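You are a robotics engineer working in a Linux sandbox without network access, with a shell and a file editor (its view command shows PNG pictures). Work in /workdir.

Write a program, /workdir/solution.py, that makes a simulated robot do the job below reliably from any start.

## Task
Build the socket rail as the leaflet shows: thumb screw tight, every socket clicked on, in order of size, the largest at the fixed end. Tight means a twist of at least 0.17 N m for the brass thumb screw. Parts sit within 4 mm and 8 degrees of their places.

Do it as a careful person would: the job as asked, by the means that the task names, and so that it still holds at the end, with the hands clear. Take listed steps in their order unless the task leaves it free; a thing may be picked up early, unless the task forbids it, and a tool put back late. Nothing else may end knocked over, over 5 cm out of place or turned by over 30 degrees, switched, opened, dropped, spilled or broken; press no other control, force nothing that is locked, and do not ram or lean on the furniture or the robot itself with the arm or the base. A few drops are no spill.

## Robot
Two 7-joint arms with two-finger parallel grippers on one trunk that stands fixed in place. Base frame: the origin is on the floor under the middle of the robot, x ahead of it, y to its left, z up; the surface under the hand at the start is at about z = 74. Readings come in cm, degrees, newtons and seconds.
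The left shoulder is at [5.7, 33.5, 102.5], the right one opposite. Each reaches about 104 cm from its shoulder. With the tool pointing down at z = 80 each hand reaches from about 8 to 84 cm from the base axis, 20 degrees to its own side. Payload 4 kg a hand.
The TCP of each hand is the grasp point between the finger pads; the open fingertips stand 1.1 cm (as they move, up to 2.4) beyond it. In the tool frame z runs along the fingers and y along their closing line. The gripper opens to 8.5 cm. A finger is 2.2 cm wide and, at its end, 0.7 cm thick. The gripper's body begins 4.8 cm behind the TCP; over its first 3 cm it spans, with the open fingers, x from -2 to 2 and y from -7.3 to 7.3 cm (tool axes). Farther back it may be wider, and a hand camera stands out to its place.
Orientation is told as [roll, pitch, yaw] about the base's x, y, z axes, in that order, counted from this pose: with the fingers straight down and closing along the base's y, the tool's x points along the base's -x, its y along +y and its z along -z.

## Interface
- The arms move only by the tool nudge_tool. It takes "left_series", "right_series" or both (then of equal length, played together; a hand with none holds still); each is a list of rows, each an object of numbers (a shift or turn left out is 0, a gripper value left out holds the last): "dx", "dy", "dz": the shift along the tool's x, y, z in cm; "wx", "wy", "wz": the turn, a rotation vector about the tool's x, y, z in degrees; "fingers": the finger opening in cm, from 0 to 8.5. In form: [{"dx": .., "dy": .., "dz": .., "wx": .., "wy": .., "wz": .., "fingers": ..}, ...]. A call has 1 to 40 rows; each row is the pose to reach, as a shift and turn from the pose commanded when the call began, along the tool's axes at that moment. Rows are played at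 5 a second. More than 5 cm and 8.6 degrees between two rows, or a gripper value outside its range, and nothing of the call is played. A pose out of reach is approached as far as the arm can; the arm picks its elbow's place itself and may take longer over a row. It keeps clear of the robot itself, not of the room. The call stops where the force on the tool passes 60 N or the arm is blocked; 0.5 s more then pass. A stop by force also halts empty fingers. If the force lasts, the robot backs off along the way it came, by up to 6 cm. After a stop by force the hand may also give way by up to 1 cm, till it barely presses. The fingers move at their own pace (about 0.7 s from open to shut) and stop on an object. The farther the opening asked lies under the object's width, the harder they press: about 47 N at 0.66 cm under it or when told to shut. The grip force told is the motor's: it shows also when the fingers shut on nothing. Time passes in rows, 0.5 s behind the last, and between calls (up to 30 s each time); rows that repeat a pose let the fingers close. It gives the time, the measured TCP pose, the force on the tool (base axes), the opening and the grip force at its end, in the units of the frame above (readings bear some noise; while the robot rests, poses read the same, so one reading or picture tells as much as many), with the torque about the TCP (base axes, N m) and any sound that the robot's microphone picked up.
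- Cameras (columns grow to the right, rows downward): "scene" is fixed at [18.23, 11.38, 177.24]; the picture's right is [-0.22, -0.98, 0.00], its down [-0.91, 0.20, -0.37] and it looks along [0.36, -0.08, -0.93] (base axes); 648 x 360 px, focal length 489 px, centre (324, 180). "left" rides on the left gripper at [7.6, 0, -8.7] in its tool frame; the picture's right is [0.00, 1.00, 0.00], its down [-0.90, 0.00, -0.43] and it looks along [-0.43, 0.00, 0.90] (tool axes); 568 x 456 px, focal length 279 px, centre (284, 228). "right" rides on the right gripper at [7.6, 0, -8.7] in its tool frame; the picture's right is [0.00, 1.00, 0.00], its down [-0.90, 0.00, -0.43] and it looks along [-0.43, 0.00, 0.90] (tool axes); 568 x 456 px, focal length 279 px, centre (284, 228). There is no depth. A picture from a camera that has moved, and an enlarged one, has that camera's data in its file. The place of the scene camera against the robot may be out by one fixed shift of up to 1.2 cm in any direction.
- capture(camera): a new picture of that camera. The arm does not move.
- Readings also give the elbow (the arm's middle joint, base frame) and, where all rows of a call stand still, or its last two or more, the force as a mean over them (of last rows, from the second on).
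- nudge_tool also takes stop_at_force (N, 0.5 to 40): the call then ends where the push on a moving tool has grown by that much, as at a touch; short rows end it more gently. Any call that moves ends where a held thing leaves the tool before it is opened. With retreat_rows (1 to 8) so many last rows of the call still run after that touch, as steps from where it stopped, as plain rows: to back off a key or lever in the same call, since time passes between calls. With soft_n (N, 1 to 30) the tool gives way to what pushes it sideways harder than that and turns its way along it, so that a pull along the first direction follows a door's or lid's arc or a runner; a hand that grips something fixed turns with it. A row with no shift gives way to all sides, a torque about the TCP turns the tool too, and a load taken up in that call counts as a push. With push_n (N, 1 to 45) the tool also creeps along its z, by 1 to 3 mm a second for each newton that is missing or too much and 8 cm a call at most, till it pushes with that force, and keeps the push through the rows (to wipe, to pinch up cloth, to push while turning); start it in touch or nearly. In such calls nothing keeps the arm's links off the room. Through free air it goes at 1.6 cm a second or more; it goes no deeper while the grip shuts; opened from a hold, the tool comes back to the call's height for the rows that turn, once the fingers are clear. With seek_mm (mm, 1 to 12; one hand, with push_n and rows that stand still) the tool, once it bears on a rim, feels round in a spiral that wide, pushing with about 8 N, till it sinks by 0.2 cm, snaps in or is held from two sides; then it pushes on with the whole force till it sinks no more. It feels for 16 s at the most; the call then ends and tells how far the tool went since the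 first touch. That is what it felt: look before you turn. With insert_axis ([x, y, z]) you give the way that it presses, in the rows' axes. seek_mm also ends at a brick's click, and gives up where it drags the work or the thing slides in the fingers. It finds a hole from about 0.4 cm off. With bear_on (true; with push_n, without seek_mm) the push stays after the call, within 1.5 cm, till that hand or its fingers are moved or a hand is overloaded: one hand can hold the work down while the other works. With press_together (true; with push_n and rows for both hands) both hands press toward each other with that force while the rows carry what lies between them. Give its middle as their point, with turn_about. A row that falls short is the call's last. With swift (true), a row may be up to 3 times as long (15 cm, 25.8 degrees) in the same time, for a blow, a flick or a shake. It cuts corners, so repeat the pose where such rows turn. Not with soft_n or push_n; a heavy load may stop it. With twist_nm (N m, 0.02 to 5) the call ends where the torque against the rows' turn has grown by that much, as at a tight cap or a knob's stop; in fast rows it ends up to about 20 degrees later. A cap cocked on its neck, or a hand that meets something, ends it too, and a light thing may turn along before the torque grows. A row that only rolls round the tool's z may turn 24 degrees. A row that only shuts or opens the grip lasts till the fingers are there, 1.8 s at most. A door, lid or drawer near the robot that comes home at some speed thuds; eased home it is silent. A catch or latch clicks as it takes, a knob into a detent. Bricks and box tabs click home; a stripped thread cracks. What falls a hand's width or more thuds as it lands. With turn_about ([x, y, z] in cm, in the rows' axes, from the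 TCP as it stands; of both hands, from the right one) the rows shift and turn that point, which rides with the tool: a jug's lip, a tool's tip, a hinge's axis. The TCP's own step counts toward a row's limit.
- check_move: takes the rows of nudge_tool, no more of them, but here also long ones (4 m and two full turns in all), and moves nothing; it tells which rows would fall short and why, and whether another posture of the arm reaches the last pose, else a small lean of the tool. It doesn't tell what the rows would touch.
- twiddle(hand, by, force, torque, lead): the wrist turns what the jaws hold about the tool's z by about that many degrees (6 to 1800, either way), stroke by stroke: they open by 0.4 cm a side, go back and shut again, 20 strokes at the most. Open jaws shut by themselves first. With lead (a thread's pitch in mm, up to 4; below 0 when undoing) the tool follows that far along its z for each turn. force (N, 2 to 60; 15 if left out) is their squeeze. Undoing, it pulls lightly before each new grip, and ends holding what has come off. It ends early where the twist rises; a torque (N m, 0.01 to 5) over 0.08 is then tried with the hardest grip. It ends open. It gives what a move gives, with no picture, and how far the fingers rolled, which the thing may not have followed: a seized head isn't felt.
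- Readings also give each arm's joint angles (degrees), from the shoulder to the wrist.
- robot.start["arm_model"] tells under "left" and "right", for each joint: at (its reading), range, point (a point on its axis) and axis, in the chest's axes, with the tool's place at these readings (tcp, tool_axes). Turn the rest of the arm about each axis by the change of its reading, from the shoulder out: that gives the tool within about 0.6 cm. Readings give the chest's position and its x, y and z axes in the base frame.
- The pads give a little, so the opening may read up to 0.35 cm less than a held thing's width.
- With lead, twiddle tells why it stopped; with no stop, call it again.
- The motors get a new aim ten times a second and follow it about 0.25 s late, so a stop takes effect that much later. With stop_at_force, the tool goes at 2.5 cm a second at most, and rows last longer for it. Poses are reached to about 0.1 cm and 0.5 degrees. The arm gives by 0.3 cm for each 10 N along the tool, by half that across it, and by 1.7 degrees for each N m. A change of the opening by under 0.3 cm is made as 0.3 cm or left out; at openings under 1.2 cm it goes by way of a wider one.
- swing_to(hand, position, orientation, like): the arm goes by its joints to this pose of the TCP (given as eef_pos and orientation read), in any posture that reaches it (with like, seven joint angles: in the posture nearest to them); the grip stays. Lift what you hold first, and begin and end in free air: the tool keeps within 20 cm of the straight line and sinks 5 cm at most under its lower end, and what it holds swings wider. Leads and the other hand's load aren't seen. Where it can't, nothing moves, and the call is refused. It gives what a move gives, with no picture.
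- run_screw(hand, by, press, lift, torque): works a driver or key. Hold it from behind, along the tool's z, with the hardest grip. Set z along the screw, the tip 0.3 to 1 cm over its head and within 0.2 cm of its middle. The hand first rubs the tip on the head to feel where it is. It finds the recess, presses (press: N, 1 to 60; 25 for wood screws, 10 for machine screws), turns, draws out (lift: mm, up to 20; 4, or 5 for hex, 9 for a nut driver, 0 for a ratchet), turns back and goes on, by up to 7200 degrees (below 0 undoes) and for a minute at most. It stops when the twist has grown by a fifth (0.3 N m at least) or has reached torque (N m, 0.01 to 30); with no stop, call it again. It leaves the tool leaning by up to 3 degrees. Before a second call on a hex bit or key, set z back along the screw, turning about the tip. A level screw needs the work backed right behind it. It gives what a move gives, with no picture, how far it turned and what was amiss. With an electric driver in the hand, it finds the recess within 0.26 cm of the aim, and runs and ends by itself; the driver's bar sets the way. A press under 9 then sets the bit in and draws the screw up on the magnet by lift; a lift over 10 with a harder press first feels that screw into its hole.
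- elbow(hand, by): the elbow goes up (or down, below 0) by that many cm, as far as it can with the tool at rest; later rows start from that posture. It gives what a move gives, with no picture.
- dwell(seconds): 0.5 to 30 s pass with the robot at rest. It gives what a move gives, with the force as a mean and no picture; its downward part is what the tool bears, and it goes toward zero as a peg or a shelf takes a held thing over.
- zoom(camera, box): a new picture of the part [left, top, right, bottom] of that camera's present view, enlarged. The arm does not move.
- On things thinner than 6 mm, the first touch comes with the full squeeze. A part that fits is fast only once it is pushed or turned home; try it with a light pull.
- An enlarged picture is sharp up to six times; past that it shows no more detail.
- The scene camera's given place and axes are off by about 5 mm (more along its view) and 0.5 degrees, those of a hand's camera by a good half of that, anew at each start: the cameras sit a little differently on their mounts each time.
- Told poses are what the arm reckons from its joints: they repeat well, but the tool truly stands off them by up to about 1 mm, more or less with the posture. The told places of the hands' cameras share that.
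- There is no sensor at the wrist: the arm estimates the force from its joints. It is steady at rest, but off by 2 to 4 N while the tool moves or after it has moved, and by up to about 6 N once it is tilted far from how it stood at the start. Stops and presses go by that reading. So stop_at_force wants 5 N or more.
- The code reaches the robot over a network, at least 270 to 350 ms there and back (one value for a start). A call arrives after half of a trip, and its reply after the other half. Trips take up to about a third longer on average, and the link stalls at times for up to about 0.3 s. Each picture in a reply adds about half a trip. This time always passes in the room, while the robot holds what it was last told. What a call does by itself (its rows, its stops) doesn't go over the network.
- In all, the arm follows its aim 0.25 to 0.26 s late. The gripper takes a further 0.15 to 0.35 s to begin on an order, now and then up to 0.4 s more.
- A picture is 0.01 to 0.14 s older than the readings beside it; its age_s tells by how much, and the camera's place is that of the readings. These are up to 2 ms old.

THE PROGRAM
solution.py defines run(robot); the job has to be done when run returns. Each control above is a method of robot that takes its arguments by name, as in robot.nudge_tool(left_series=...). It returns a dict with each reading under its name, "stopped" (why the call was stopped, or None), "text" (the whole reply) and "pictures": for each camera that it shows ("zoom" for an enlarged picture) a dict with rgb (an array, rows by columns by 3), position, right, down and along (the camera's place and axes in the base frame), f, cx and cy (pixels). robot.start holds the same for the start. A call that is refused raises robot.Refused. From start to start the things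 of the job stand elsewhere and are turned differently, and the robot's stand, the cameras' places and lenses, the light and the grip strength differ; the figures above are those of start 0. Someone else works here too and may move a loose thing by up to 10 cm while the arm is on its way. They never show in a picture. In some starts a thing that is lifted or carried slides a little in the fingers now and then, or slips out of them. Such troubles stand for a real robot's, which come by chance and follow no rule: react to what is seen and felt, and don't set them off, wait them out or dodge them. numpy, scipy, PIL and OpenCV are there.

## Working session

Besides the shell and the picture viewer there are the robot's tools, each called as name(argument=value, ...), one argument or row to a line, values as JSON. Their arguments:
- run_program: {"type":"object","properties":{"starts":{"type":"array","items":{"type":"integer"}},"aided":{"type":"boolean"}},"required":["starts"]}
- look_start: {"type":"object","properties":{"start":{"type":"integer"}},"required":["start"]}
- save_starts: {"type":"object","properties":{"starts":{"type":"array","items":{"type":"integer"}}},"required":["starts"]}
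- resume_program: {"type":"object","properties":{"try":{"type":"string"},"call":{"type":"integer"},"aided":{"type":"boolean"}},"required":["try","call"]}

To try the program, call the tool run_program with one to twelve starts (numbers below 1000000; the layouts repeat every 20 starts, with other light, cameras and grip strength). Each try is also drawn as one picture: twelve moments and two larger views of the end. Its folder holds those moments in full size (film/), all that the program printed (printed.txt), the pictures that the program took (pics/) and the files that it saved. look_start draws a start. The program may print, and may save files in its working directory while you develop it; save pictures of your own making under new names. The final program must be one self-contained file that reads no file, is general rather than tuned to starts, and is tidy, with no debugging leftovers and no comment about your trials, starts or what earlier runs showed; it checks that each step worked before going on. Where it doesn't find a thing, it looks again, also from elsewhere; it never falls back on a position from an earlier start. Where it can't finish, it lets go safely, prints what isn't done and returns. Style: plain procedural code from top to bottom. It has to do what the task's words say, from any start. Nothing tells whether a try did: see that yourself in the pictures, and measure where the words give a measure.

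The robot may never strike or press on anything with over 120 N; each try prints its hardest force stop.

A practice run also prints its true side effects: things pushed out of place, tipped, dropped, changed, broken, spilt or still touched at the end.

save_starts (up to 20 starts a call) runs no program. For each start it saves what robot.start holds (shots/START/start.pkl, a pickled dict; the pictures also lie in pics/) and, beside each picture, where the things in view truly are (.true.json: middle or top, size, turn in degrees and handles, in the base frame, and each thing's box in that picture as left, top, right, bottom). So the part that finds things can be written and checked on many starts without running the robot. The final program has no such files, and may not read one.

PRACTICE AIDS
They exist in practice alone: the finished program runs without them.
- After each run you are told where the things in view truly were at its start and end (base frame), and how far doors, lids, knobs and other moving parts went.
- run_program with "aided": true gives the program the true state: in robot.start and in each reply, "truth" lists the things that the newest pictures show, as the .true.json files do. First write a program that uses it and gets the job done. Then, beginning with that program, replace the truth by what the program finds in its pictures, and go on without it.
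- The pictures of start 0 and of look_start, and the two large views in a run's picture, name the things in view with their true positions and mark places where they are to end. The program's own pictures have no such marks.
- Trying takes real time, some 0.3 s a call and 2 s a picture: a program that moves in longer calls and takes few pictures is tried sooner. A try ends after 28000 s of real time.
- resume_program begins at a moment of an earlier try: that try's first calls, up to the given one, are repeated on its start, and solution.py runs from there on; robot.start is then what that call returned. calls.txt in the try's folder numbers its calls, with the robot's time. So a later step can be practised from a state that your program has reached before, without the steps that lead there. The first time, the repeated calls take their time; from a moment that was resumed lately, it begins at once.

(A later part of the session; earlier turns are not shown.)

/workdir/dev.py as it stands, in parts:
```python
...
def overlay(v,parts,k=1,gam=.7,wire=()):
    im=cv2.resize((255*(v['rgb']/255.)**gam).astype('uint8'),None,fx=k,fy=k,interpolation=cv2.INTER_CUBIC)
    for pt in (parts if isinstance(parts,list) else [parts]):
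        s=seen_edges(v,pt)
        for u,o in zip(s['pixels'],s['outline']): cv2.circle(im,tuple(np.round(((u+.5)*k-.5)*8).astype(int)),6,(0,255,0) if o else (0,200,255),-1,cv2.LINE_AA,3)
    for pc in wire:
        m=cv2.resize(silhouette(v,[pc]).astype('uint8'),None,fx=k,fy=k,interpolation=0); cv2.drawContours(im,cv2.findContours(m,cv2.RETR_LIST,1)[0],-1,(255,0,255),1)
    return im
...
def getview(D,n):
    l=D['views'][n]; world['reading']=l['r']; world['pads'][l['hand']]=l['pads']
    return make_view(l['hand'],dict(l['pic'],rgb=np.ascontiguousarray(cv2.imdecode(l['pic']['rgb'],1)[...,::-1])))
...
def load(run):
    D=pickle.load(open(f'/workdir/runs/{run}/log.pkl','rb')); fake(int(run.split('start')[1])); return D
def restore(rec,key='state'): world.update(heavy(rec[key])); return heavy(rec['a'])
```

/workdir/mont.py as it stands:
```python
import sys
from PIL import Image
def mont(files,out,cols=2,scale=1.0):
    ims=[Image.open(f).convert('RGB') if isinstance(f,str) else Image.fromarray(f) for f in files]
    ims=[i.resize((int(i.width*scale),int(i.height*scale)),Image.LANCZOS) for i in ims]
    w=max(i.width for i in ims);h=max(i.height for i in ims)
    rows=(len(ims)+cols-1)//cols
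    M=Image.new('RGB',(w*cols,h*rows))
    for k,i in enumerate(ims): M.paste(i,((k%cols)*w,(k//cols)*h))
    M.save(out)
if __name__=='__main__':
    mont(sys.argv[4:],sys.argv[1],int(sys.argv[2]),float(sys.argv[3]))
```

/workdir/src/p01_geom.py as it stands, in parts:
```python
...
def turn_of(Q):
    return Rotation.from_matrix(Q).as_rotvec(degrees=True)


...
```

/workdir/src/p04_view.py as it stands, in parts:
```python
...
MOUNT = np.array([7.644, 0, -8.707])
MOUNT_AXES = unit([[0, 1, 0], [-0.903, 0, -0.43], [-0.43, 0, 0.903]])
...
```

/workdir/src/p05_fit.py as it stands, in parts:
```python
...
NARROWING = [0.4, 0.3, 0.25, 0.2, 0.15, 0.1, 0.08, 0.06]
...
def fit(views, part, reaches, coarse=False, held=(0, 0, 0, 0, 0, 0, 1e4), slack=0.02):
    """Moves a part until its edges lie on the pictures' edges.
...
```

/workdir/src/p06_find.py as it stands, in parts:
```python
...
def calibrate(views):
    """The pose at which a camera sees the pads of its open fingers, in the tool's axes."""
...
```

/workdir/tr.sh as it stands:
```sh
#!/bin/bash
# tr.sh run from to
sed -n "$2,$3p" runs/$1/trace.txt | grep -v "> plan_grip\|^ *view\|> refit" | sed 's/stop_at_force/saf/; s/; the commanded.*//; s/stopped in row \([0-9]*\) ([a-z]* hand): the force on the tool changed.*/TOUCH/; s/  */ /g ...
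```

run_program(
  starts=[22,23,24,25,26,39],
)

```text
start 22: the program ran to its end; ended at 1924 s after 825 calls; force stops 0; side effects: none; picture: runs/014_start22/film.png
truly, at the start (base frame, cm): red rail clip middle [58.0, -25.8, 76.4], turned -167.0 degrees; red rail clip middle [67.7, -18.8, 76.4], turned -161.0 degrees; red rail clip middle [62.9, -31.1, 76.4], turned 96.0 degrees; red rail clip middle [73.4, -26.9, 76.4], turned 17.0 degrees; red rail clip middle [73.4, 2.7, 76.4], turned -36.0 degrees; red rail clip middle [68.1, -6.7, 76.4], turned 151.0 degrees; red rail clip middle [75.2, -33.4, 76.4], turned 79.0 degrees; red rail clip middle [59.0, -38.4, 76.4], turned -10.0 degrees; black rail stop middle [47.9, -9.7, 76.3], turned -76.0 degrees; twenty-four millimetre impact socket middle [62.2, 21.7, 77.1], turned -90.0 degrees; twenty-two millimetre impact socket middle [71.3, 10.0, 77.1], turned -95.0 degrees; twenty-one millimetre impact socket middle [66.5, 34.1, 76.2], turned 68.0 degrees; nineteen millimetre impact socket middle [62.2, 15.1, 77.1], turned -90.0 degrees; seventeen millimetre impact socket middle [53.2, 39.9, 75.3], turned -51.0 degrees; fifteen millimetre impact socket middle [68.8, 15.1, 77.1], turned -90.0 degrees; thirteen millimetre impact socket middle [62.9, 3.6, 76.4], turned -108.0 degrees
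truly, at the end (base frame, cm): red rail clip middle [54.3, -8.7, 77.1], turned 90.0 degrees; red rail clip middle [54.4, -12.5, 77.1], turned -89.0 degrees; red rail clip middle [54.3, 2.8, 77.1], turned 90.0 degrees; black rail stop middle [54.3, -15.8, 77.0], turned -89.0 degrees; twenty-four millimetre impact socket middle [54.3, 14.2, 79.0], turned 177.0 degrees; twenty-two millimetre impact socket middle [54.4, 10.4, 79.0], turned -91.0 degrees; nineteen millimetre impact socket middle [54.3, 2.8, 79.0], turned -178.0 degrees; seventeen millimetre impact socket middle [54.3, -1.0, 79.0], turned -178.0 degrees; fifteen millimetre impact socket middle [54.4, -4.8, 79.0], turned 179.0 degrees; thirteen millimetre impact socket middle [54.3, -8.7, 79.0], turned 89.0 degrees; ten millimetre impact socket middle [54.4, -12.5, 79.0], turned -87.0 degrees; brass thumb screw middle [54.3, -15.9, 77.7], turned -111.0 degrees
screw: swing_to was refused: it found no way there; nothing moved
The socket rail is built.
calls 825 views 147 cpu 28 {'swing_to': [200.0, 609.0, 765.0], 'zoom': [139.0, 104.0, 0.0], 'capture': [8.0, 6.0, 0.0], 'nudge_tool': [392.0, 1213.0, 856.0], 'nudge_tool+push': [83.0, 741.0, 172.0], 'twiddle': [3.0, 314.0, 131.0]}

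start 23: the program ran to its end; ended at 18 s after 10 calls; force stops 0; side effects: none; picture: runs/014_start23/film.png
truly, at the start (base frame, cm): red rail clip middle [66.3, -19.9, 76.4], turned 120.0 degrees; red rail clip middle [70.9, -29.2, 76.4], turned 61.0 degrees; red rail clip middle [64.5, -39.5, 76.4], turned -55.0 degrees; red rail clip middle [74.6, -38.9, 76.4], turned -166.0 degrees; red rail clip middle [63.3, -7.8, 76.4], turned -15.0 degrees; red rail clip middle [73.3, -8.5, 76.4], turned 31.0 degrees; red rail clip middle [58.7, -38.3, 76.4], turned -77.0 degrees; red rail clip middle [58.8, -44.1, 76.4], turned 124.0 degrees; black rail stop middle [42.7, -15.7, 75.4], turned 72.0 degrees; twenty-four millimetre impact socket middle [62.2, 16.7, 77.1], turned -90.0 degrees; twenty-two millimetre impact socket middle [65.3, 2.5, 77.1], turned -26.0 degrees; twenty-one millimetre impact socket middle [72.1, 25.6, 76.7], turned -9.0 degrees; nineteen millimetre impact socket middle [59.3, 10.8, 76.6], turned 38.0 degrees; seventeen millimetre impact socket middle [63.3, 26.9, 76.5], turned -38.0 degrees; fifteen millimetre impact socket middle [68.8, 10.1, 77.1], turned -90.0 degrees; thirteen millimetre impact socket middle [58.6, 4.8, 76.4], turned 0.0 degrees
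truly, at the end (base frame, cm): red rail clip middle [66.3, -19.9, 76.4], turned 120.0 degrees; red rail clip middle [70.9, -29.2, 76.4], turned 61.0 degrees; red rail clip middle [64.5, -39.5, 76.4], turned -55.0 degrees; red rail clip middle [74.6, -38.9, 76.4], turned -166.0 degrees; red rail clip middle [63.3, -7.8, 76.4], turned -15.0 degrees; red rail clip middle [73.3, -8.5, 76.4], turned 31.0 degrees; red rail clip middle [58.7, -38.3, 76.4], turned -77.0 degrees; red rail clip middle [58.8, -44.1, 76.4], turned 124.0 degrees; black rail stop middle [42.7, -15.7, 75.4], turned 72.0 degrees; twenty-four millimetre impact socket middle [62.2, 16.7, 77.1], turned -90.0 degrees; twenty-two millimetre impact socket middle [65.3, 2.5, 77.1], turned -26.0 degrees; twenty-one millimetre impact socket middle [72.1, 25.6, 76.7], turned -9.0 degrees; nineteen millimetre impact socket middle [59.3, 10.8, 76.6], turned 38.0 degrees; seventeen millimetre impact socket middle [63.3, 26.9, 76.5], turned -38.0 degrees; fifteen millimetre impact socket middle [68.8, 10.1, 77.1], turned -90.0 degrees; thirteen millimetre impact socket middle [58.6, 4.8, 76.4], turned 0.0 degrees
the left camera does not show its fingers clearly
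Not mounted: clip, clip, clip, clip, clip, clip, clip, clip, stop, screw, socket 24, socket 22, socket 21, socket 19, socket 17, socket 15, socket 13, socket 10
calls 10 views 6 cpu 1 {'swing_to': [4.0, 10.0, 16.0], 'zoom': [6.0, 4.0, 0.0]}

start 24: the program ran to its end; ended at 3050 s after 1348 calls; force stops 0; side effects: none; picture: runs/014_start24/film.png
truly, at the start (base frame, cm): red rail clip middle [73.6, -13.9, 76.4], turned -131.0 degrees; red rail clip middle [67.0, 2.5, 76.4], turned -64.0 degrees; red rail clip middle [58.8, -20.8, 76.4], turned -39.0 degrees; red rail clip middle [65.4, -28.7, 76.4], turned 139.0 degrees; red rail clip middle [74.4, 0.3, 76.4], turned -139.0 degrees; red rail clip middle [61.0, 3.8, 76.4], turned -55.0 degrees; red rail clip middle [68.4, -17.7, 76.4], turned -90.0 degrees; red rail clip middle [72.8, -25.4, 76.4], turned -126.0 degrees; black rail stop middle [56.3, -32.4, 75.4], turned 22.0 degrees; twenty-four millimetre impact socket middle [60.9, 34.0, 77.1], turned -11.0 degrees; twenty-two millimetre impact socket middle [66.8, 13.6, 77.1], turned 9.0 degrees; twenty-one millimetre impact socket middle [70.2, 40.3, 76.7], turned -45.0 degrees; nineteen millimetre impact socket middle [60.0, 25.9, 76.6], turned -105.0 degrees; seventeen millimetre impact socket middle [58.8, 40.9, 76.5], turned 33.0 degrees; fifteen millimetre impact socket middle [68.8, 27.8, 76.4], turned -81.0 degrees; thirteen millimetre impact socket middle [59.3, 17.5, 76.4], turned -12.0 degrees
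truly, at the end (base frame, cm): red rail clip middle [54.3, 1.2, 77.1], turned -91.0 degrees; red rail clip middle [54.3, 8.8, 77.1], turned -90.0 degrees; red rail clip middle [54.4, 16.5, 77.1], turned -90.0 degrees; red rail clip middle [54.3, -2.7, 77.1], turned -89.0 degrees; red rail clip middle [54.3, 5.0, 77.1], turned -91.0 degrees; red rail clip middle [54.3, 12.7, 77.1], turned -90.0 degrees; red rail clip middle [54.2, 20.3, 77.1], turned -90.0 degrees; black rail stop middle [54.3, -6.0, 77.0], turned -90.0 degrees; twenty-four millimetre impact socket middle [54.2, 24.1, 79.0], turned -93.0 degrees; twenty-two millimetre impact socket middle [54.2, 20.3, 79.0], turned -93.0 degrees; twenty-one millimetre impact socket middle [54.4, 16.5, 79.0], turned 91.0 degrees; nineteen millimetre impact socket middle [54.3, 12.7, 79.0], turned 177.0 degrees; seventeen millimetre impact socket middle [54.3, 8.8, 79.0], turned 176.0 degrees; fifteen millimetre impact socket middle [54.3, 5.0, 79.0], turned 177.0 degrees; thirteen millimetre impact socket middle [54.3, 1.2, 79.0], turned -3.0 degrees; ten millimetre impact socket middle [54.3, -2.6, 79.0], turned -179.0 degrees
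screw: swing_to was refused: it found no way there; nothing moved
socket 19: swing_to was refused: it found no way there; nothing moved
socket 10: the socket 10 does not show at its place
socket 10: the socket 10 is not to be found
socket 10: the socket 10 is not to be found
socket 10: the socket 10 is not to be found
socket 10: the socket 10 is not to be found
socket 10: the socket 10 is not to be found
Not mounted: socket 10
calls 1348 views 321 cpu 59 {'swing_to': [417.0, 1164.0, 1612.0], 'zoom': [183.0, 128.0, 0.0], 'capture': [138.0, 85.0, 0.0], 'nudge_tool': [483.0, 1423.0, 1055.0], 'nudge_tool+push': [124.0, 1058.0, 251.0], 'twiddle': [3.0, 327.0, 131.0]}

start 25: the program ran to its end; ended at 2257 s after 1041 calls; force stops 0; side effects: none; picture: runs/014_start25/film.png
truly, at the start (base frame, cm): red rail clip middle [65.4, -12.8, 76.4], turned -59.0 degrees; red rail clip middle [71.4, -18.0, 76.4], turned -144.0 degrees; red rail clip middle [62.2, -22.7, 76.4], turned -90.0 degrees; red rail clip middle [66.6, -27.8, 76.4], turned -166.0 degrees; red rail clip middle [65.9, 6.8, 76.4], turned 122.0 degrees; red rail clip middle [62.4, -1.3, 76.4], turned 75.0 degrees; red rail clip middle [73.4, -35.0, 76.2], turned -42.0 degrees; red rail clip middle [68.0, -33.5, 76.4], turned 107.0 degrees; black rail stop middle [56.3, -35.3, 75.8], turned -126.0 degrees; twenty-four millimetre impact socket middle [59.7, 26.4, 77.1], turned 52.0 degrees; twenty-two millimetre impact socket middle [73.0, 18.0, 77.1], turned 112.0 degrees; twenty-one millimetre impact socket middle [68.4, 37.5, 76.7], turned -177.0 degrees; nineteen millimetre impact socket middle [62.2, 20.1, 77.1], turned -90.0 degrees; seventeen millimetre impact socket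 middle [65.3, 31.7, 76.5], turned 154.0 degrees; fifteen millimetre impact socket middle [68.1, 22.3, 76.4], turned 178.0 degrees; thirteen millimetre impact socket middle [62.6, 15.4, 76.4], turned -43.0 degrees
truly, at the end (base frame, cm): red rail clip middle [54.4, -3.7, 77.1], turned -90.0 degrees; red rail clip middle [54.4, 19.1, 77.1], turned -91.0 degrees; red rail clip middle [54.4, 0.1, 77.1], turned 90.0 degrees; red rail clip middle [54.4, 15.3, 77.1], turned 90.0 degrees; red rail clip middle [54.4, -7.6, 77.1], turned -90.0 degrees; black rail stop middle [54.3, -10.9, 77.0], turned -90.0 degrees; twenty-four millimetre impact socket middle [54.4, 19.1, 79.0], turned -3.0 degrees; twenty-two millimetre impact socket middle [54.4, 15.3, 79.0], turned 178.0 degrees; twenty-one millimetre impact socket middle [54.4, 11.5, 79.0], turned 88.0 degrees; nineteen millimetre impact socket middle [54.4, 7.7, 79.0], turned 179.0 degrees; seventeen millimetre impact socket middle [54.4, 3.9, 79.0], turned -2.0 degrees; fifteen millimetre impact socket middle [54.4, 0.1, 79.0], turned 0.0 degrees; thirteen millimetre impact socket middle [54.4, -3.7, 79.0], turned -2.0 degrees; ten millimetre impact socket middle [54.4, -7.6, 79.0], turned -90.0 degrees; brass thumb screw middle [54.3, -10.9, 77.7], turned -99.0 degrees
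clip: the fingers closed to 0.0 cm on the clip
screw: the screw slipped out of the fingers
socket 17: the socket 17 does not sit in the fingers as it should
socket 10: the socket 10 does not show at its place
socket 10: the socket 10 does not show at its place
socket 10: the socket 10 does not show at its place
socket 10: the socket 10 does not show at its place
socket 10: the socket 10 does not show at its place
Not mounted: socket 10
calls 1041 views 189 cpu 35 {'swing_to': [253.0, 727.0, 915.0], 'zoom': [173.0, 116.0, 0.0], 'capture': [16.0, 10.0, 0.0], 'nudge_tool': [442.0, 1252.0, 929.0], 'dwell': [2.0, 4.0, 4.0], 'nudge_tool+push': [152.0, 1197.0, 283.0], 'twiddle': [3.0, 326.0, 131.0]}

start 26: the program ran to its end; ended at 18 s after 10 calls; force stops 0; side effects: none; picture: runs/014_start26/film.png
truly, at the start (base frame, cm): red rail clip middle [65.9, -8.8, 76.4], turned 149.0 degrees; red rail clip middle [76.3, -15.0, 76.4], turned 158.0 degrees; red rail clip middle [70.0, -46.3, 75.7], turned -90.0 degrees; red rail clip middle [64.2, -39.0, 76.4], turned 101.0 degrees; red rail clip middle [77.7, -5.2, 76.4], turned 24.0 degrees; red rail clip middle [69.6, -20.0, 76.4], turned -35.0 degrees; red rail clip middle [75.6, -34.3, 76.4], turned 7.0 degrees; red rail clip middle [84.2, -40.5, 75.9], turned 0.0 degrees; black rail stop middle [48.3, -34.5, 75.1], turned -55.0 degrees; twenty-four millimetre impact socket middle [67.2, 16.7, 77.1], turned -90.0 degrees; twenty-two millimetre impact socket middle [76.0, 0.4, 77.1], turned 151.0 degrees; twenty-one millimetre impact socket middle [73.2, 36.7, 75.6], turned -118.0 degrees; nineteen millimetre impact socket middle [63.9, 7.6, 76.6], turned -83.0 degrees; seventeen millimetre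 impact socket middle [64.2, 22.6, 76.5], turned 10.0 degrees; fifteen millimetre impact socket middle [75.9, 9.9, 76.4], turned -55.0 degrees; thirteen millimetre impact socket middle [67.2, 3.5, 77.1], turned -90.0 degrees
truly, at the end (base frame, cm): red rail clip middle [65.9, -8.8, 76.4], turned 149.0 degrees; red rail clip middle [76.3, -15.0, 76.4], turned 158.0 degrees; red rail clip middle [70.0, -46.3, 75.7], turned -90.0 degrees; red rail clip middle [64.2, -39.0, 76.4], turned 101.0 degrees; red rail clip middle [77.7, -5.2, 76.4], turned 24.0 degrees; red rail clip middle [69.6, -20.0, 76.4], turned -35.0 degrees; red rail clip middle [75.6, -34.3, 76.4], turned 7.0 degrees; red rail clip middle [84.2, -40.5, 75.9], turned 0.0 degrees; black rail stop middle [48.3, -34.5, 75.1], turned -55.0 degrees; twenty-four millimetre impact socket middle [67.2, 16.7, 77.1], turned -90.0 degrees; twenty-two millimetre impact socket middle [76.0, 0.4, 77.1], turned 151.0 degrees; twenty-one millimetre impact socket middle [73.2, 36.7, 75.6], turned -118.0 degrees; nineteen millimetre impact socket middle [63.9, 7.6, 76.6], turned -83.0 degrees; seventeen millimetre impact socket middle [64.2, 22.6, 76.5], turned 10.0 degrees; fifteen millimetre impact socket middle [75.9, 9.9, 76.4], turned -55.0 degrees; thirteen millimetre impact socket middle [67.2, 3.5, 77.1], turned -90.0 degrees
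the left camera does not show its fingers clearly
Not mounted: clip, clip, clip, clip, clip, clip, clip, clip, stop, screw, socket 24, socket 22, socket 21, socket 19, socket 17, socket 15, socket 13, socket 10
calls 10 views 6 cpu 1 {'swing_to': [4.0, 10.0, 17.0], 'zoom': [6.0, 4.0, 0.0]}

start 39: the program ran to its end; ended at 2844 s after 1276 calls; force stops 0; side effects: none; picture: runs/014_start39/film.png
truly, at the start (base frame, cm): red rail clip middle [59.4, 4.9, 76.4], turned -15.0 degrees; red rail clip middle [69.0, -1.8, 76.4], turned 77.0 degrees; red rail clip middle [61.4, -28.4, 76.4], turned 160.0 degrees; red rail clip middle [74.4, -35.1, 76.1], turned -58.0 degrees; red rail clip middle [64.4, 11.8, 76.4], turned 96.0 degrees; red rail clip middle [60.4, -14.5, 76.4], turned -83.0 degrees; red rail clip middle [81.4, -23.4, 75.1], turned 93.0 degrees; red rail clip middle [67.8, -24.0, 76.4], turned -75.0 degrees; black rail stop middle [55.0, -23.0, 76.3], turned 139.0 degrees; twenty-four millimetre impact socket middle [60.1, 27.7, 77.1], turned -99.0 degrees; twenty-two millimetre impact socket middle [70.8, 11.6, 77.1], turned -177.0 degrees; twenty-one millimetre impact socket middle [67.1, 39.8, 76.1], turned 47.0 degrees; nineteen millimetre impact socket middle [62.2, 20.1, 77.1], turned -90.0 degrees; seventeen millimetre impact socket middle [60.5, 35.8, 76.5], turned 78.0 degrees; fifteen millimetre impact socket middle [72.9, 17.8, 76.4], turned 5.0 degrees; thirteen millimetre impact socket middle [59.9, 10.8, 76.4], turned 176.0 degrees
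truly, at the end (base frame, cm): red rail clip middle [54.3, 15.3, 77.1], turned -91.0 degrees; red rail clip middle [54.3, -3.9, 77.1], turned -90.0 degrees; red rail clip middle [54.3, 19.1, 77.1], turned 89.0 degrees; red rail clip middle [54.3, -0.1, 77.1], turned -90.0 degrees; red rail clip middle [54.3, 3.8, 77.1], turned 89.0 degrees; red rail clip middle [54.3, 11.5, 77.1], turned -91.0 degrees; red rail clip middle [54.3, -7.7, 77.1], turned -90.0 degrees; red rail clip middle [54.3, 7.7, 77.1], turned -91.0 degrees; black rail stop middle [54.2, -10.9, 77.0], turned 90.0 degrees; twenty-four millimetre impact socket middle [54.3, 19.1, 79.0], turned 177.0 degrees; twenty-two millimetre impact socket middle [54.3, 15.3, 79.0], turned 179.0 degrees; twenty-one millimetre impact socket middle [54.3, 11.5, 79.0], turned 91.0 degrees; nineteen millimetre impact socket middle [54.3, 7.7, 79.0], turned 177.0 degrees; seventeen millimetre impact socket middle [54.3, 3.8, 79.0], turned 86.0 degrees; fifteen millimetre impact socket middle [54.4, -0.1, 79.1], turned 90.0 degrees; thirteen millimetre impact socket middle [59.9, 10.8, 76.4], turned 176.0 degrees
clip: the fingers closed to 0.0 cm on the clip
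socket 15: swing_to was refused: it found no way there; nothing moved
socket 15: swing_to was refused: it found no way there; nothing moved
socket 15: the socket 15 does not show at its place
socket 15: the socket 15 is not to be found
socket 15: the socket 15 is not to be found
socket 15: the socket 15 is not to be found
socket 15: the socket 15 is not to be found
socket 15: the socket 15 is not to be found
Not mounted: socket 15, socket 13, socket 10
calls 1276 views 348 cpu 62 {'swing_to': [441.0, 1218.0, 1692.0], 'zoom': [202.0, 133.0, 0.0], 'capture': [146.0, 93.0, 0.0], 'nudge_tool': [408.0, 1212.0, 867.0], 'nudge_tool+push': [76.0, 655.0, 155.0], 'twiddle': [3.0, 332.0, 131.0]}
```

```bash
cd /workdir
grep -h SETBACK runs/014_*/trace.txt | cut -c1-330
cat > t28.py <<'E'
exec(open('dev.py').read())
ims=[]
for run in sys.argv[1:]:
    D=load(run)
    for k in range(0,6,2):
        V=[getview(D,k+i) for i in (0,1)]
        pads=calibrate(V); print(run,k,pads['p'],turn_of(pads['Q']),'%.2f'%pads['match'])
        if k!=2: ims.append(np.hstack([overlay(dict(v,eye=MOUNT,axes=MOUNT_AXES,clear=np.ones_like(v['clear'])),pads,1,.6) for v in V]))
im=np.vstack([np.hstack(ims[i:i+2]) for i in range(0,len(ims),2)])
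cv2.imwrite('o.png',cv2.resize(im,None,fx=.75,fy=.75,interpolation=cv2.INTER_AREA)[...,::-1])
E
python3 t28.py 014_start23 014_start26
```

```text
 #424 SETBACK swing_to was refused: it found no way there; nothing moved {'position': array([ 53.8, -17.2,  86. ]), 'like': array([ -7.4,  37.4,   0. , 110.2, -66.8,  49.7, -44.2])} [ -7.4 -11.6   1.  121.6   0.2  69.7  53.5] [-45.   41.7  -0.5 117.5 -59.5  52.5 154.7]
 #471 SETBACK swing_to was refused: it found no way there; nothing moved {'position': array([54.7, -7.7, 85.7]), 'like': array([  4.2,  48.3,   0. ,  84.6, -48.8,  67.4, -51.3])} [ -7.9 -11.3   0.6 121.3   0.   70.1  53.6] [-41.2  54.  -33.4  97.6 -12.5  63.  153. ]
   #732 SETBACK swing_to was refused: it found no way there; nothing moved {'position': array([40.5, 24.7, 82. ]), 'like': array([  45.4,   54.8,    0. ,   96.9,   38. ,   81.4, -160.3])} [ 33.6  36.5  -0.9 111.2  30.8  54.6  32.8] [ -6.9 -11.4   1.2 121.4   0.2  70.1  53.1]
 #477 SETBACK the screw slipped out of the fingers {} [ -7.8 -11.4   0.2 121.5   0.3  69.9  53. ] [-20.3  42.  -10.9 102.6 -37.   45.1 123.1]
 #477 SETBACK the screw slipped out of the fingers {'position': array([ 54.8, -11.2,  86. ]), 'like': array([ 12.6,  55.6,   0. ,  56.7, -19.8,  90.7, -38.8])} [ -7.8 -11.4   0.2 121.5   0.3  69.9  53. ] [-20.3  42.  -10.9 102.6 -37.   45.1 123.1]
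 #710 SETBACK the socket 17 slipped out of the fingers {} [32.8 38.2 -1.5 85.6  1.  56.4 55.4] [ -8.  -11.4   0.2 121.4   0.2  70.1  53. ]
 #710 SETBACK the socket 17 slipped out of the fingers {} [32.8 38.2 -1.5 85.6  1.  56.4 55.4] [ -8.  -11.4   0.2 121.4   0.2  70.1  53. ]
   #780 SETBACK swing_to was refused: it found no way there; nothing moved {'position': array([65.2, 19.9, 83.5]), 'like': array([-12.6,  51.6,   0. , 102.2, -90.7,  55.8, 149.3])} [ -0.4  44.8  -0.2  91.6 -46.1  36.8 -83.1] [ -7.1 -11.3   1.1 121.4   0.2  70.1  52.9]
   #808 SETBACK swing_to was refused: it found no way there; nothing moved {'position': array([66. , 20.1, 83.4]), 'like': array([-13.2,  64. ,   0. ,  66.9, -59. ,  79.7, 131.6])} [  0.3  44.8   0.5  90.8 -45.3  37.5 -85.2] [ -7.  -11.3   1.1 121.4   0.2  70.1  52.9]
014_start23 0 [0.04 0.21 0.36] [ 0.04  0.28 -0.04] 0.53
014_start23 2 [0.04 0.2  0.37] [ 0.01  0.3  -0.07] 0.54
014_start23 4 [0.04 0.2  0.51] [ 0.02  0.26 -0.2 ] 0.51
014_start26 0 [-0.28 -0.33  0.69] [-0.25  0.31 -0.35] 0.58
014_start26 2 [-0.28 -0.33  0.69] [-0.21  0.39 -0.28] 0.53
014_start26 4 [-0.29 -0.34  0.6 ] [-0.29  0.08 -0.41] 0.48
```

View /workdir/o.png

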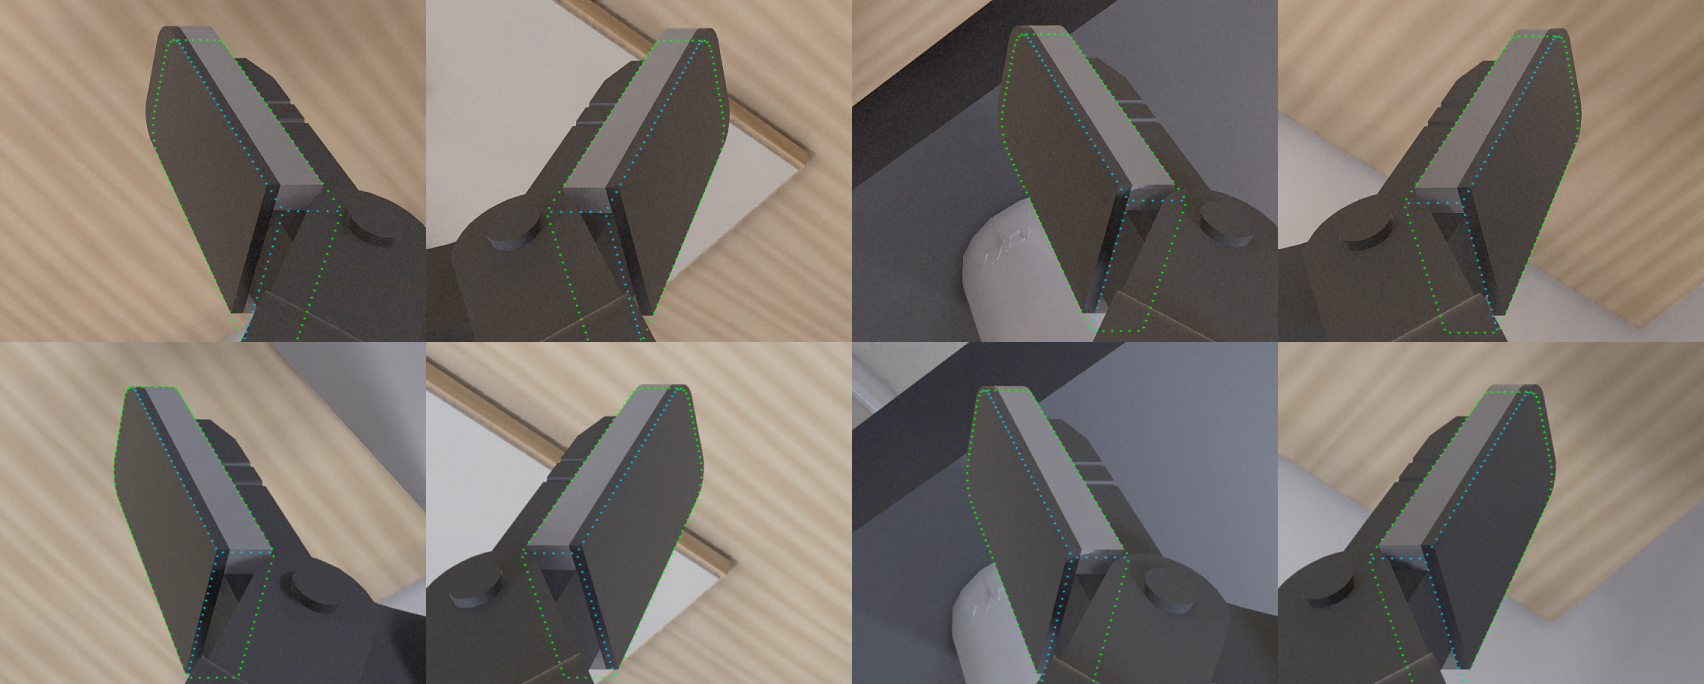

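```bash
cd /workdir && cat > t24.py <<'E'
exec(open('dev.py').read())
ims=[]
for run in sys.argv[1:]:
    D=load(run); n=0
    for r in D['notes']:
        if r['f']=='confirm' and r['a'][1]['kind']=='socket':
            a=restore(r); v=getview(D,r['v0']); pt=dict(a[1],p=a[2])
            held = (0.01, 0.01, 0.3, 1e3, 1e3, 1e3, 1e4)
            S=[fit([v], dict(pt,colour=c), NARROWING, held=held, slack=0.001) for c in ('dark',None)]
            print(run,pt['name'],[('%.2f'%s['match'],s['p']-pt['p']) for s in S],r.get('e',''))
            if 'e' in r and n<2: n+=1; ims.append(np.hstack([overlay(v,pt,1,.5),overlay(v,S[1],1,.5)]))
cv2.imwrite('o.png',cv2.resize(np.vstack(ims),None,fx=.8,fy=.8,interpolation=cv2.INTER_AREA)[...,::-1])
E
python3 t24.py 014_start22 014_start24 014_start25 014_start39
```

```text
014_start22 socket 24 [('0.49', array([-0.08,  0.03,  0.  ])), ('0.77', array([-0.07,  0.03,  0.  ]))] 
014_start22 socket 22 [('0.50', array([-0.  , -0.05,  0.  ])), ('0.68', array([ 0.  , -0.05,  0.  ]))] 
014_start22 socket 21 [('0.40', array([-0.04,  0.04,  0.  ])), ('0.70', array([-0.05,  0.03,  0.  ]))] 
014_start22 socket 19 [('0.53', array([ 0.  , -0.06, -0.  ])), ('0.79', array([-0.  , -0.06,  0.  ]))] 
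014_start22 socket 17 [('0.40', array([0.02, 0.1 , 0.  ])), ('0.72', array([0.01, 0.1 , 0.  ]))] 
014_start22 socket 15 [('0.48', array([0.06, 0.02, 0.  ])), ('0.61', array([0.05, 0.02, 0.  ]))] 
014_start22 socket 13 [('0.70', array([-0.06, -0.01,  0.  ])), ('0.73', array([-0.06, -0.01,  0.  ]))] 
014_start22 socket 10 [('0.62', array([ 0.08, -0.2 ,  0.  ])), ('0.64', array([ 0.08, -0.2 ,  0.  ]))] 
014_start24 socket 24 [('0.68', array([0.06, 0.02, 0.  ])), ('0.76', array([0.06, 0.01, 0.  ]))] 
014_start24 socket 22 [('0.45', array([-0.06, -0.02,  0.  ])), ('0.75', array([-0.06, -0.03,  0.  ]))] 
014_start24 socket 21 [('0.44', array([-0.03,  0.06,  0.  ])), ('0.62', array([-0.03,  0.05,  0.  ]))] 
014_start24 socket 19 [('0.54', array([ 0.02, -0.08, -0.  ])), ('0.80', array([ 0.01, -0.09, -0.  ]))] 
014_start24 socket 17 [('0.59', array([-0.01, -0.08,  0.  ])), ('0.71', array([-0.01, -0.08,  0.  ]))] 
014_start24 socket 15 [('0.48', array([-0.01,  0.01,  0.  ])), ('0.68', array([-0.02,  0.01,  0.  ]))] 
014_start24 socket 13 [('0.62', array([-0.06, -0.03,  0.  ])), ('0.75', array([-0.06, -0.03,  0.  ]))] 
014_start24 socket 10 [('0.42', array([-0.04, -0.11, -0.  ])), ('0.47', array([-0.06, -0.  ,  0.  ]))] the socket 10 does not show at its place
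014_start25 socket 24 [('0.61', array([-0.03, -0.08,  0.  ])), ('0.83', array([-0.03, -0.08,  0.  ]))] 
014_start25 socket 22 [('0.38', array([ 0.12, -0.07, -0.  ])), ('0.65', array([ 0.11, -0.1 , -0.  ]))] 
014_start25 socket 21 [('0.41', array([ 0.02, -0.03, -0.  ])), ('0.65', array([ 0.01, -0.04, -0.  ]))] 
014_start25 socket 19 [('0.54', array([ 0.01, -0.11, -0.  ])), ('0.78', array([ 0.01, -0.12, -0.  ]))] 
014_start25 socket 17 [('0.54', array([-0.05, -0.11, -0.  ])), ('0.75', array([-0.05, -0.12,  0.  ]))] 
014_start25 socket 15 [('0.34', array([ 0.05, -0.15, -0.  ])), ('0.70', array([ 0.05, -0.16, -0.  ]))] 
014_start25 socket 13 [('0.55', array([-0.02, -0.06,  0.  ])), ('0.75', array([-0.02, -0.07,  0.  ]))] 
014_start25 socket 10 [('0.44', array([0.01, 0.02, 0.  ])), ('0.48', array([0.01, 0.01, 0.  ]))] the socket 10 does not show at its place
014_start25 socket 10 [('0.41', array([0.03, 0.01, 0.  ])), ('0.47', array([0.02, 0.  , 0.  ]))] the socket 10 does not show at its place
014_start25 socket 10 [('0.41', array([0.03, 0.01, 0.  ])), ('0.45', array([0.03, 0.01, 0.  ]))] the socket 10 does not show at its place
014_start25 socket 10 [('0.41', array([0.02, 0.  , 0.  ])), ('0.46', array([ 0.02, -0.  ,  0.  ]))] the socket 10 does not show at its place
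014_start25 socket 10 [('0.41', array([0.02, 0.01, 0.  ])), ('0.45', array([0.01, 0.01, 0.  ]))] the socket 10 does not show at its place
014_start39 socket 24 [('0.66', array([ 0.02,  0.  , -0.  ])), ('0.74', array([ 0.02,  0.  , -0.  ]))] 
014_start39 socket 22 [('0.60', array([-0.08,  0.06,  0.  ])), ('0.90', array([-0.08,  0.06,  0.  ]))] 
014_start39 socket 21 [('0.61', array([-0.07, -0.02,  0.  ])), ('0.85', array([-0.07, -0.02,  0.  ]))] 
014_start39 socket 19 [('0.55', array([-0.04, -0.06, -0.  ])), ('0.78', array([-0.04, -0.07, -0.  ]))] 
014_start39 socket 17 [('0.69', array([-0.07,  0.01,  0.  ])), ('0.87', array([-0.08,  0.01,  0.  ]))] 
014_start39 socket 15 [('0.29', array([ 0.08, -0.15, -0.  ])), ('0.39', array([ 0.07, -0.15, -0.  ]))] the socket 15 does not show at its place
```

View /workdir/o.png

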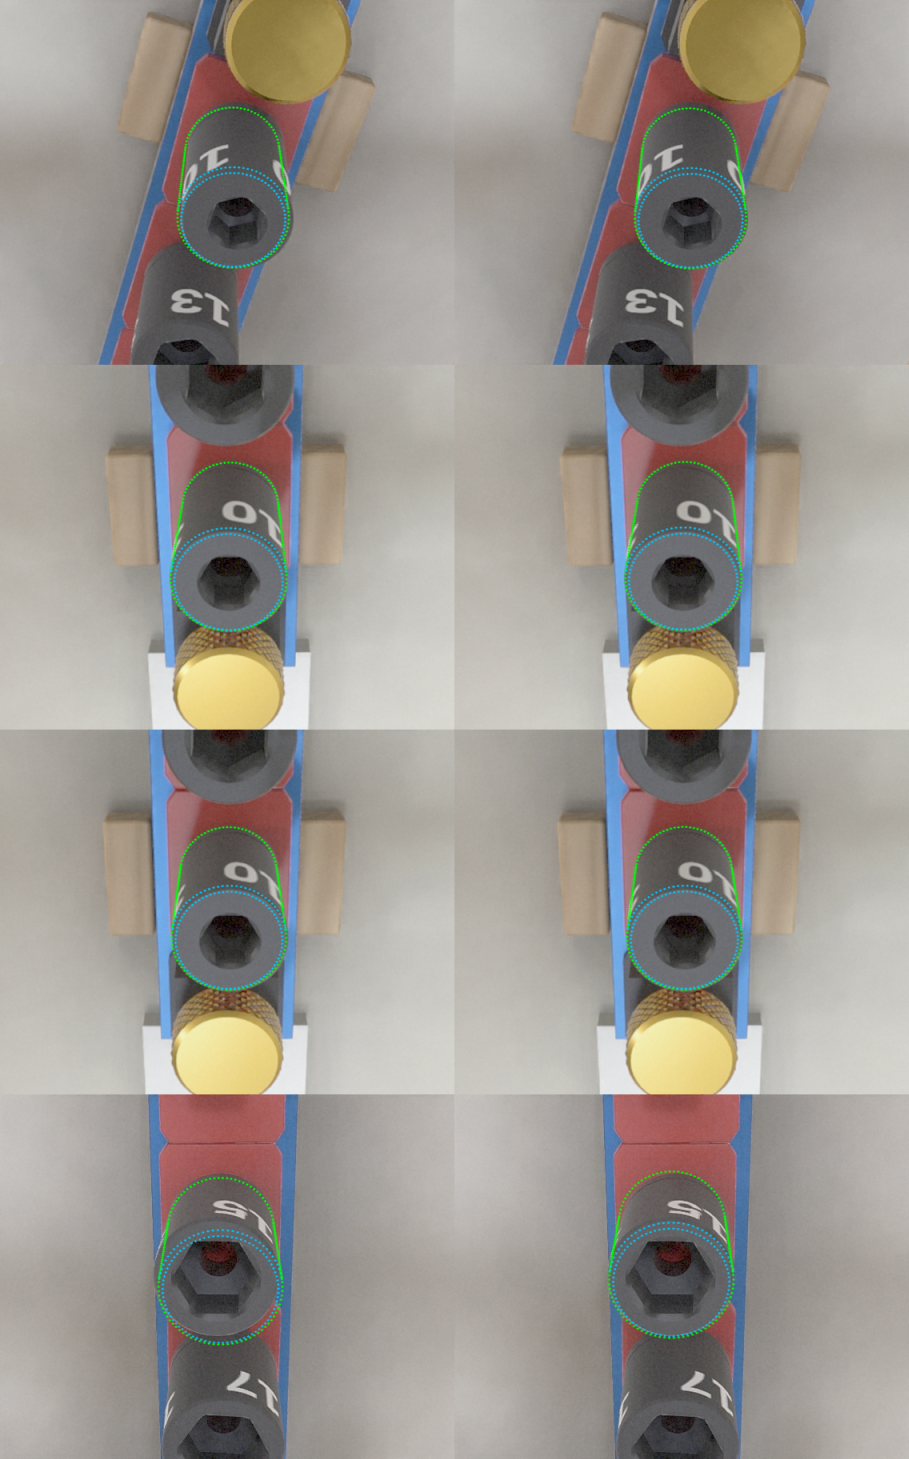

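```bash
cd /workdir && grep -h "= held" runs/014_*/trace.txt | grep -v "t1[78][089]" | cut -c1-200; echo; a=$(grep -n "#477 SETBACK" runs/014_start25/trace.txt | head -1 | cut -d: -f1); ./tr.sh 014_start25 $((a-16)) $((a+30)) 200; echo ......; a=$(grep -n "#710 SETBACK" runs/014_start25/trace.txt | head -1 | cut -d: -f1); ./tr.sh 014_start25 $((a-22)) $((a+22)) 200
```

```text
  = held <screw [ 0.06 -0.    1.66] t150 m0.76/0.72 right w2.44 o3.7 c0.8> [ 1.89 -0.    4.76] axis [-0.51  0.   -0.86] was [ 1.95 -0.    4.8 ] [-0.5   0.   -0.87]
  = held <screw [-0.32 -0.    1.7 ] t150 m0.80/0.71 right w2.44 o3.7 c1.7> [ 1.48 -0.    4.81] axis [-0.5   0.   -0.87] was [ 1.46 -0.    4.83] [-0.5  -0.   -0.87]
  = held <screw [ 0.06 -0.01  1.69] t135 m0.61/0.82 right w2.44 o3.7 c1.6> [ 2.6  -0.01  4.24] axis [-0.71 -0.   -0.71] was [2.67 0.   4.22] [-0.71  0.   -0.71]
  = held <screw [ 0.02 -0.    2.07] t150 m0.79/0.71 right w2.44 o3.7 c1.6> [ 1.8 -0.   5.2] axis [-0.5  -0.   -0.87] was [ 1.91 -0.    5.18] [-0.5   0.   -0.87]

 #465 r [54.23 -10.85 86.25] [-0.4 -0.2 -89.8] F [-1. 0.3 -0.6] Mz 0.05 w 8.51
 = <stop [54.16 -10.84 77.05] t0 m0.63/0.58 right w2.40 o3.7 c0.8> [-0.05 -0.01 0.]
> mount_screw #466 screw
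 = <screw [0.1 0. 1.66] t150 m0.70/0.00 right w2.44 o3.7 c1.3> 0.1s
 > grasp #466 <screw [50.15 -32.63 76.64] t90 m0.70/0.00> <screw [0.1 0. 1.66] t150 m0.70/0.00 right w2.44 o3.7 c1.3>
 = <screw [50.41 -32.61 76.64] t90 m0.61/0.59> [0.24 0.01 -0.]
 #470 r [50.89 -33.94 83.92] [-0.4 59.9 -60.] F [-2.8 -1.7 -1.7] Mz -0.4 w 3.76
 #471 r {'saf': 8} [51.2 -33.83 80.36] [0.1 60.1 -59.1] F [-4. -2. -1.1] Mz -0.61 w 3.76
 #472 r {'saf': 8} [51.14 -33.89 77.39] [0.1 60.1 -58.6] F [-2.8 -3.2 -1.4] Mz -0.52 w 3.76
 #473 r [51.13 -33.9 77.42] [0.1 60.1 -58.6] F [-3. -3.3 -1.1] Mz -0.54 w 2.44
 #474 r [51.18 -33.89 80.91] [0.2 60. -58.6] F [-3.4 -3.6 -1.3] Mz -0.67 w 2.44
 #477 SETBACK the screw slipped out of the fingers {} [-7.8 -11.4 0.2 121.5 0.3 69.9 53.] [-20.3 42. -10.9 102.6 -37. 45.1 123.1]
 #477 dwell r [53.16 -26.79 82.61] [0. 32.7 -97.5] F [-1.8 -0.2 -2.1] Mz -0.16 w 0.0
 #477 SETBACK the screw slipped out of the fingers {'position': array([54.8, -11.2, 86.]), 'like': array([12.6, 55.6, 0. , 56.7, -19.8, 90.7, -38.8])} [-7.8 -11.4 0.2 121.5 0.3 69.9 53.] [-20.3 42. -1
 !! the screw slipped out of the fingers
> make_safe #477
 #478 r [53.16 -26.79 82.61] [0. 32.7 -97.5] F [-1.8 -0.2 -2.1] Mz -0.16 w 0.79
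 #479 r {'saf': 20} [53.13 -26.8 89.2] [0. 32.6 -97.5] F [-1.4 -1.7 -1.3] Mz -0.21 w 0.79
> look_at #479 [53.28 -25.84 76.7]
 #480 r [53.12 -26.79 89.16] [0. 32.7 -97.5] F [-1.4 -1.7 -1.3] Mz -0.22 w 8.47
 = <screw [52.92 -25.22 76.62] t90 m0.69/0.00>
> take_stock #486
> mount_screw #486 screw
 = <screw [0.14 0. 1.63] t135 m0.69/0.00 right w2.44 o3.7 c1.6> 0.1s
 > grasp #486 <screw [52.92 -25.22 76.62] t90 m0.69/0.00> <screw [0.14 0. 1.63] t135 m0.69/0.00 right w2.44 o3.7 c1.6>
 = <screw [52.92 -25.21 76.62] t90 m0.68/0.60> [0. 0.01 0.]
 #489 r [52.87 -26.48 84.16] [-0.2 45.2 -93.] F [-1.3 -1.7 -1.9] Mz -0.14 w 3.81
 #490 r {'saf': 8} [52.85 -26.51 80.68] [0.4 44.9 -93.] F [-1.1 -2.1 -0.8] Mz 0.01 w 3.81
 #491 r {'saf': 8} [52.84 -26.48 77.71] [0.3 44.9 -93.] F [-2. -2.7 -1.2] Mz -0.12 w 3.81
 #492 r [52.84 -26.49 77.72] [-0.2 45.2 -93.4] F [-1.6 -2.4 -1.] Mz -0.17 w 2.44
 #493 r [52.83 -26.36 81.22] [-0.2 45.2 -93.4] F [-0.9 -2. -3.3] Mz -0.11 w 2.44
 = held <screw [0.06 -0.01 1.69] t135 m0.61/0.82 right w2.44 o3.7 c1.6> [2.6 -0.01 4.24] axis [-0.71 -0. -0.71] was [2.67 0. 4.22] [-0.71 0. -0.71]
 #497 r {'saf': 10} [54.19 -11.97 84.29] [0. -45. 90.2] F [-1.8 -2.5 -1.6] Mz -0.16 w 2.44
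 #498 r {'saf': 15} [54.13 -12.01 83.25] [0. -45. 90.2] F [-2.5 -2.2 -0.8] Mz -0.21 w 2.44
......
 = <socket 17 [0. 0. 2.88] t180 m0.83/0.00 left w2.67 o4.0 c-0.3> 0.1s
 > grasp #693 <socket 17 [65.5 31.5 77.14] t0 m0.83/0.00 left w2.68 o4.0 c1.2> <socket 17 [0. 0. 2.88] t180 m0.83/0.00 left w2.67 o4.0 c-0.3>
 #694 l [64.24 31.45 84.79] [0.2 60.2 -179.8] F [-1.1 -1.5 2.6] Mz -0.06 w 8.47
 = <socket 17 [65.59 31.34 77.15] t0 m0.84/0.21 left w2.68 o4.0 c1.2> [0.09 -0.16 0.]
 #698 l [65.48 31.49 86.56] [0. 0.1 179.9] F [-1.2 0.3 2.1] Mz -0.08 w 4.0
 #699 l {'saf': 8} [65.58 31.36 82.99] [0. 0.1 179.9] F [-1.2 -0.1 1.7] Mz -0.05 w 4.0
 #700 l {'saf': 8} [65.61 31.29 80.07] [0. 0. -179.6] F [-1.5 -0.1 2.9] Mz -0.02 w 4.0
 #701 l [65.6 31.28 80.06] [0. 0. -179.6] F [-2.1 -0.2 2.9] Mz 0.0 w 2.68
 #702 l [65.59 31.31 83.58] [0. 0. -179.6] F [-1.3 -1.1 1.3] Mz -0.16 w 2.68
 > set_on_stud #702 left 4 90.16382485515615
 = <clip [54.3 4.02 77.2] t0 m0.46/0.17 right w1.23 o2.5 c-0.1> [0.09 -0.01 0.]
 #707 l [49.24 4.06 87.01] [0. -0.1 90.2] F [-1.1 -1.6 0.9] Mz -0.08 w 2.68
 !! the socket 17 does not sit in the fingers as it should
 !! the socket 17 does not sit in the fingers as it should
 !! the socket 17 does not sit in the fingers as it should
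> make_safe #708
 #710 SETBACK the socket 17 slipped out of the fingers {} [32.8 38.2 -1.5 85.6 1. 56.4 55.4] [-8. -11.4 0.2 121.4 0.2 70.1 53.]
 #710 dwell r [26.99 -36.01 102.03] [0. -0.2 -135.1] F [0.3 0. 0.] Mz -0.07 w 8.51
 #710 SETBACK the socket 17 slipped out of the fingers {} [32.8 38.2 -1.5 85.6 1. 56.4 55.4] [-8. -11.4 0.2 121.4 0.2 70.1 53.]
 #710 l {'saf': 20} [49.25 4.02 87.15] [0.1 0. 90.2] F [-0.9 -1.7 1.4] Mz -0.09 w 0.0
> look_at #710 [49.24 4.03 76.7]
 #711 l [49.24 4.02 87.15] [0.1 0. 90.2] F [-0.9 -1.6 1.5] Mz -0.09 w 8.51
 = <lump [49.31 4.06 77.16] t0 m0.00/0.00>
> take_stock #717
 > look_at #717 [49.31 4.06 77.16]
 = <socket 17 [49.27 4.06 77.11] t0 m0.85/0.00>
> mount_socket #723 socket 17
 = <socket 17 [0. -0. 2.88] t180 m0.85/0.00 left w2.67 o4.0 c-0.3> 0.1s
 > grasp #723 <socket 17 [49.27 4.06 77.11] t0 m0.85/0.00> <socket 17 [0. -0. 2.88] t180 m0.85/0.00 left w2.67 o4.0 c-0.3>
 = <socket 17 [49.25 4.04 77.11] t0 m0.85/0.19> [-0.02 -0.02 0.]
```

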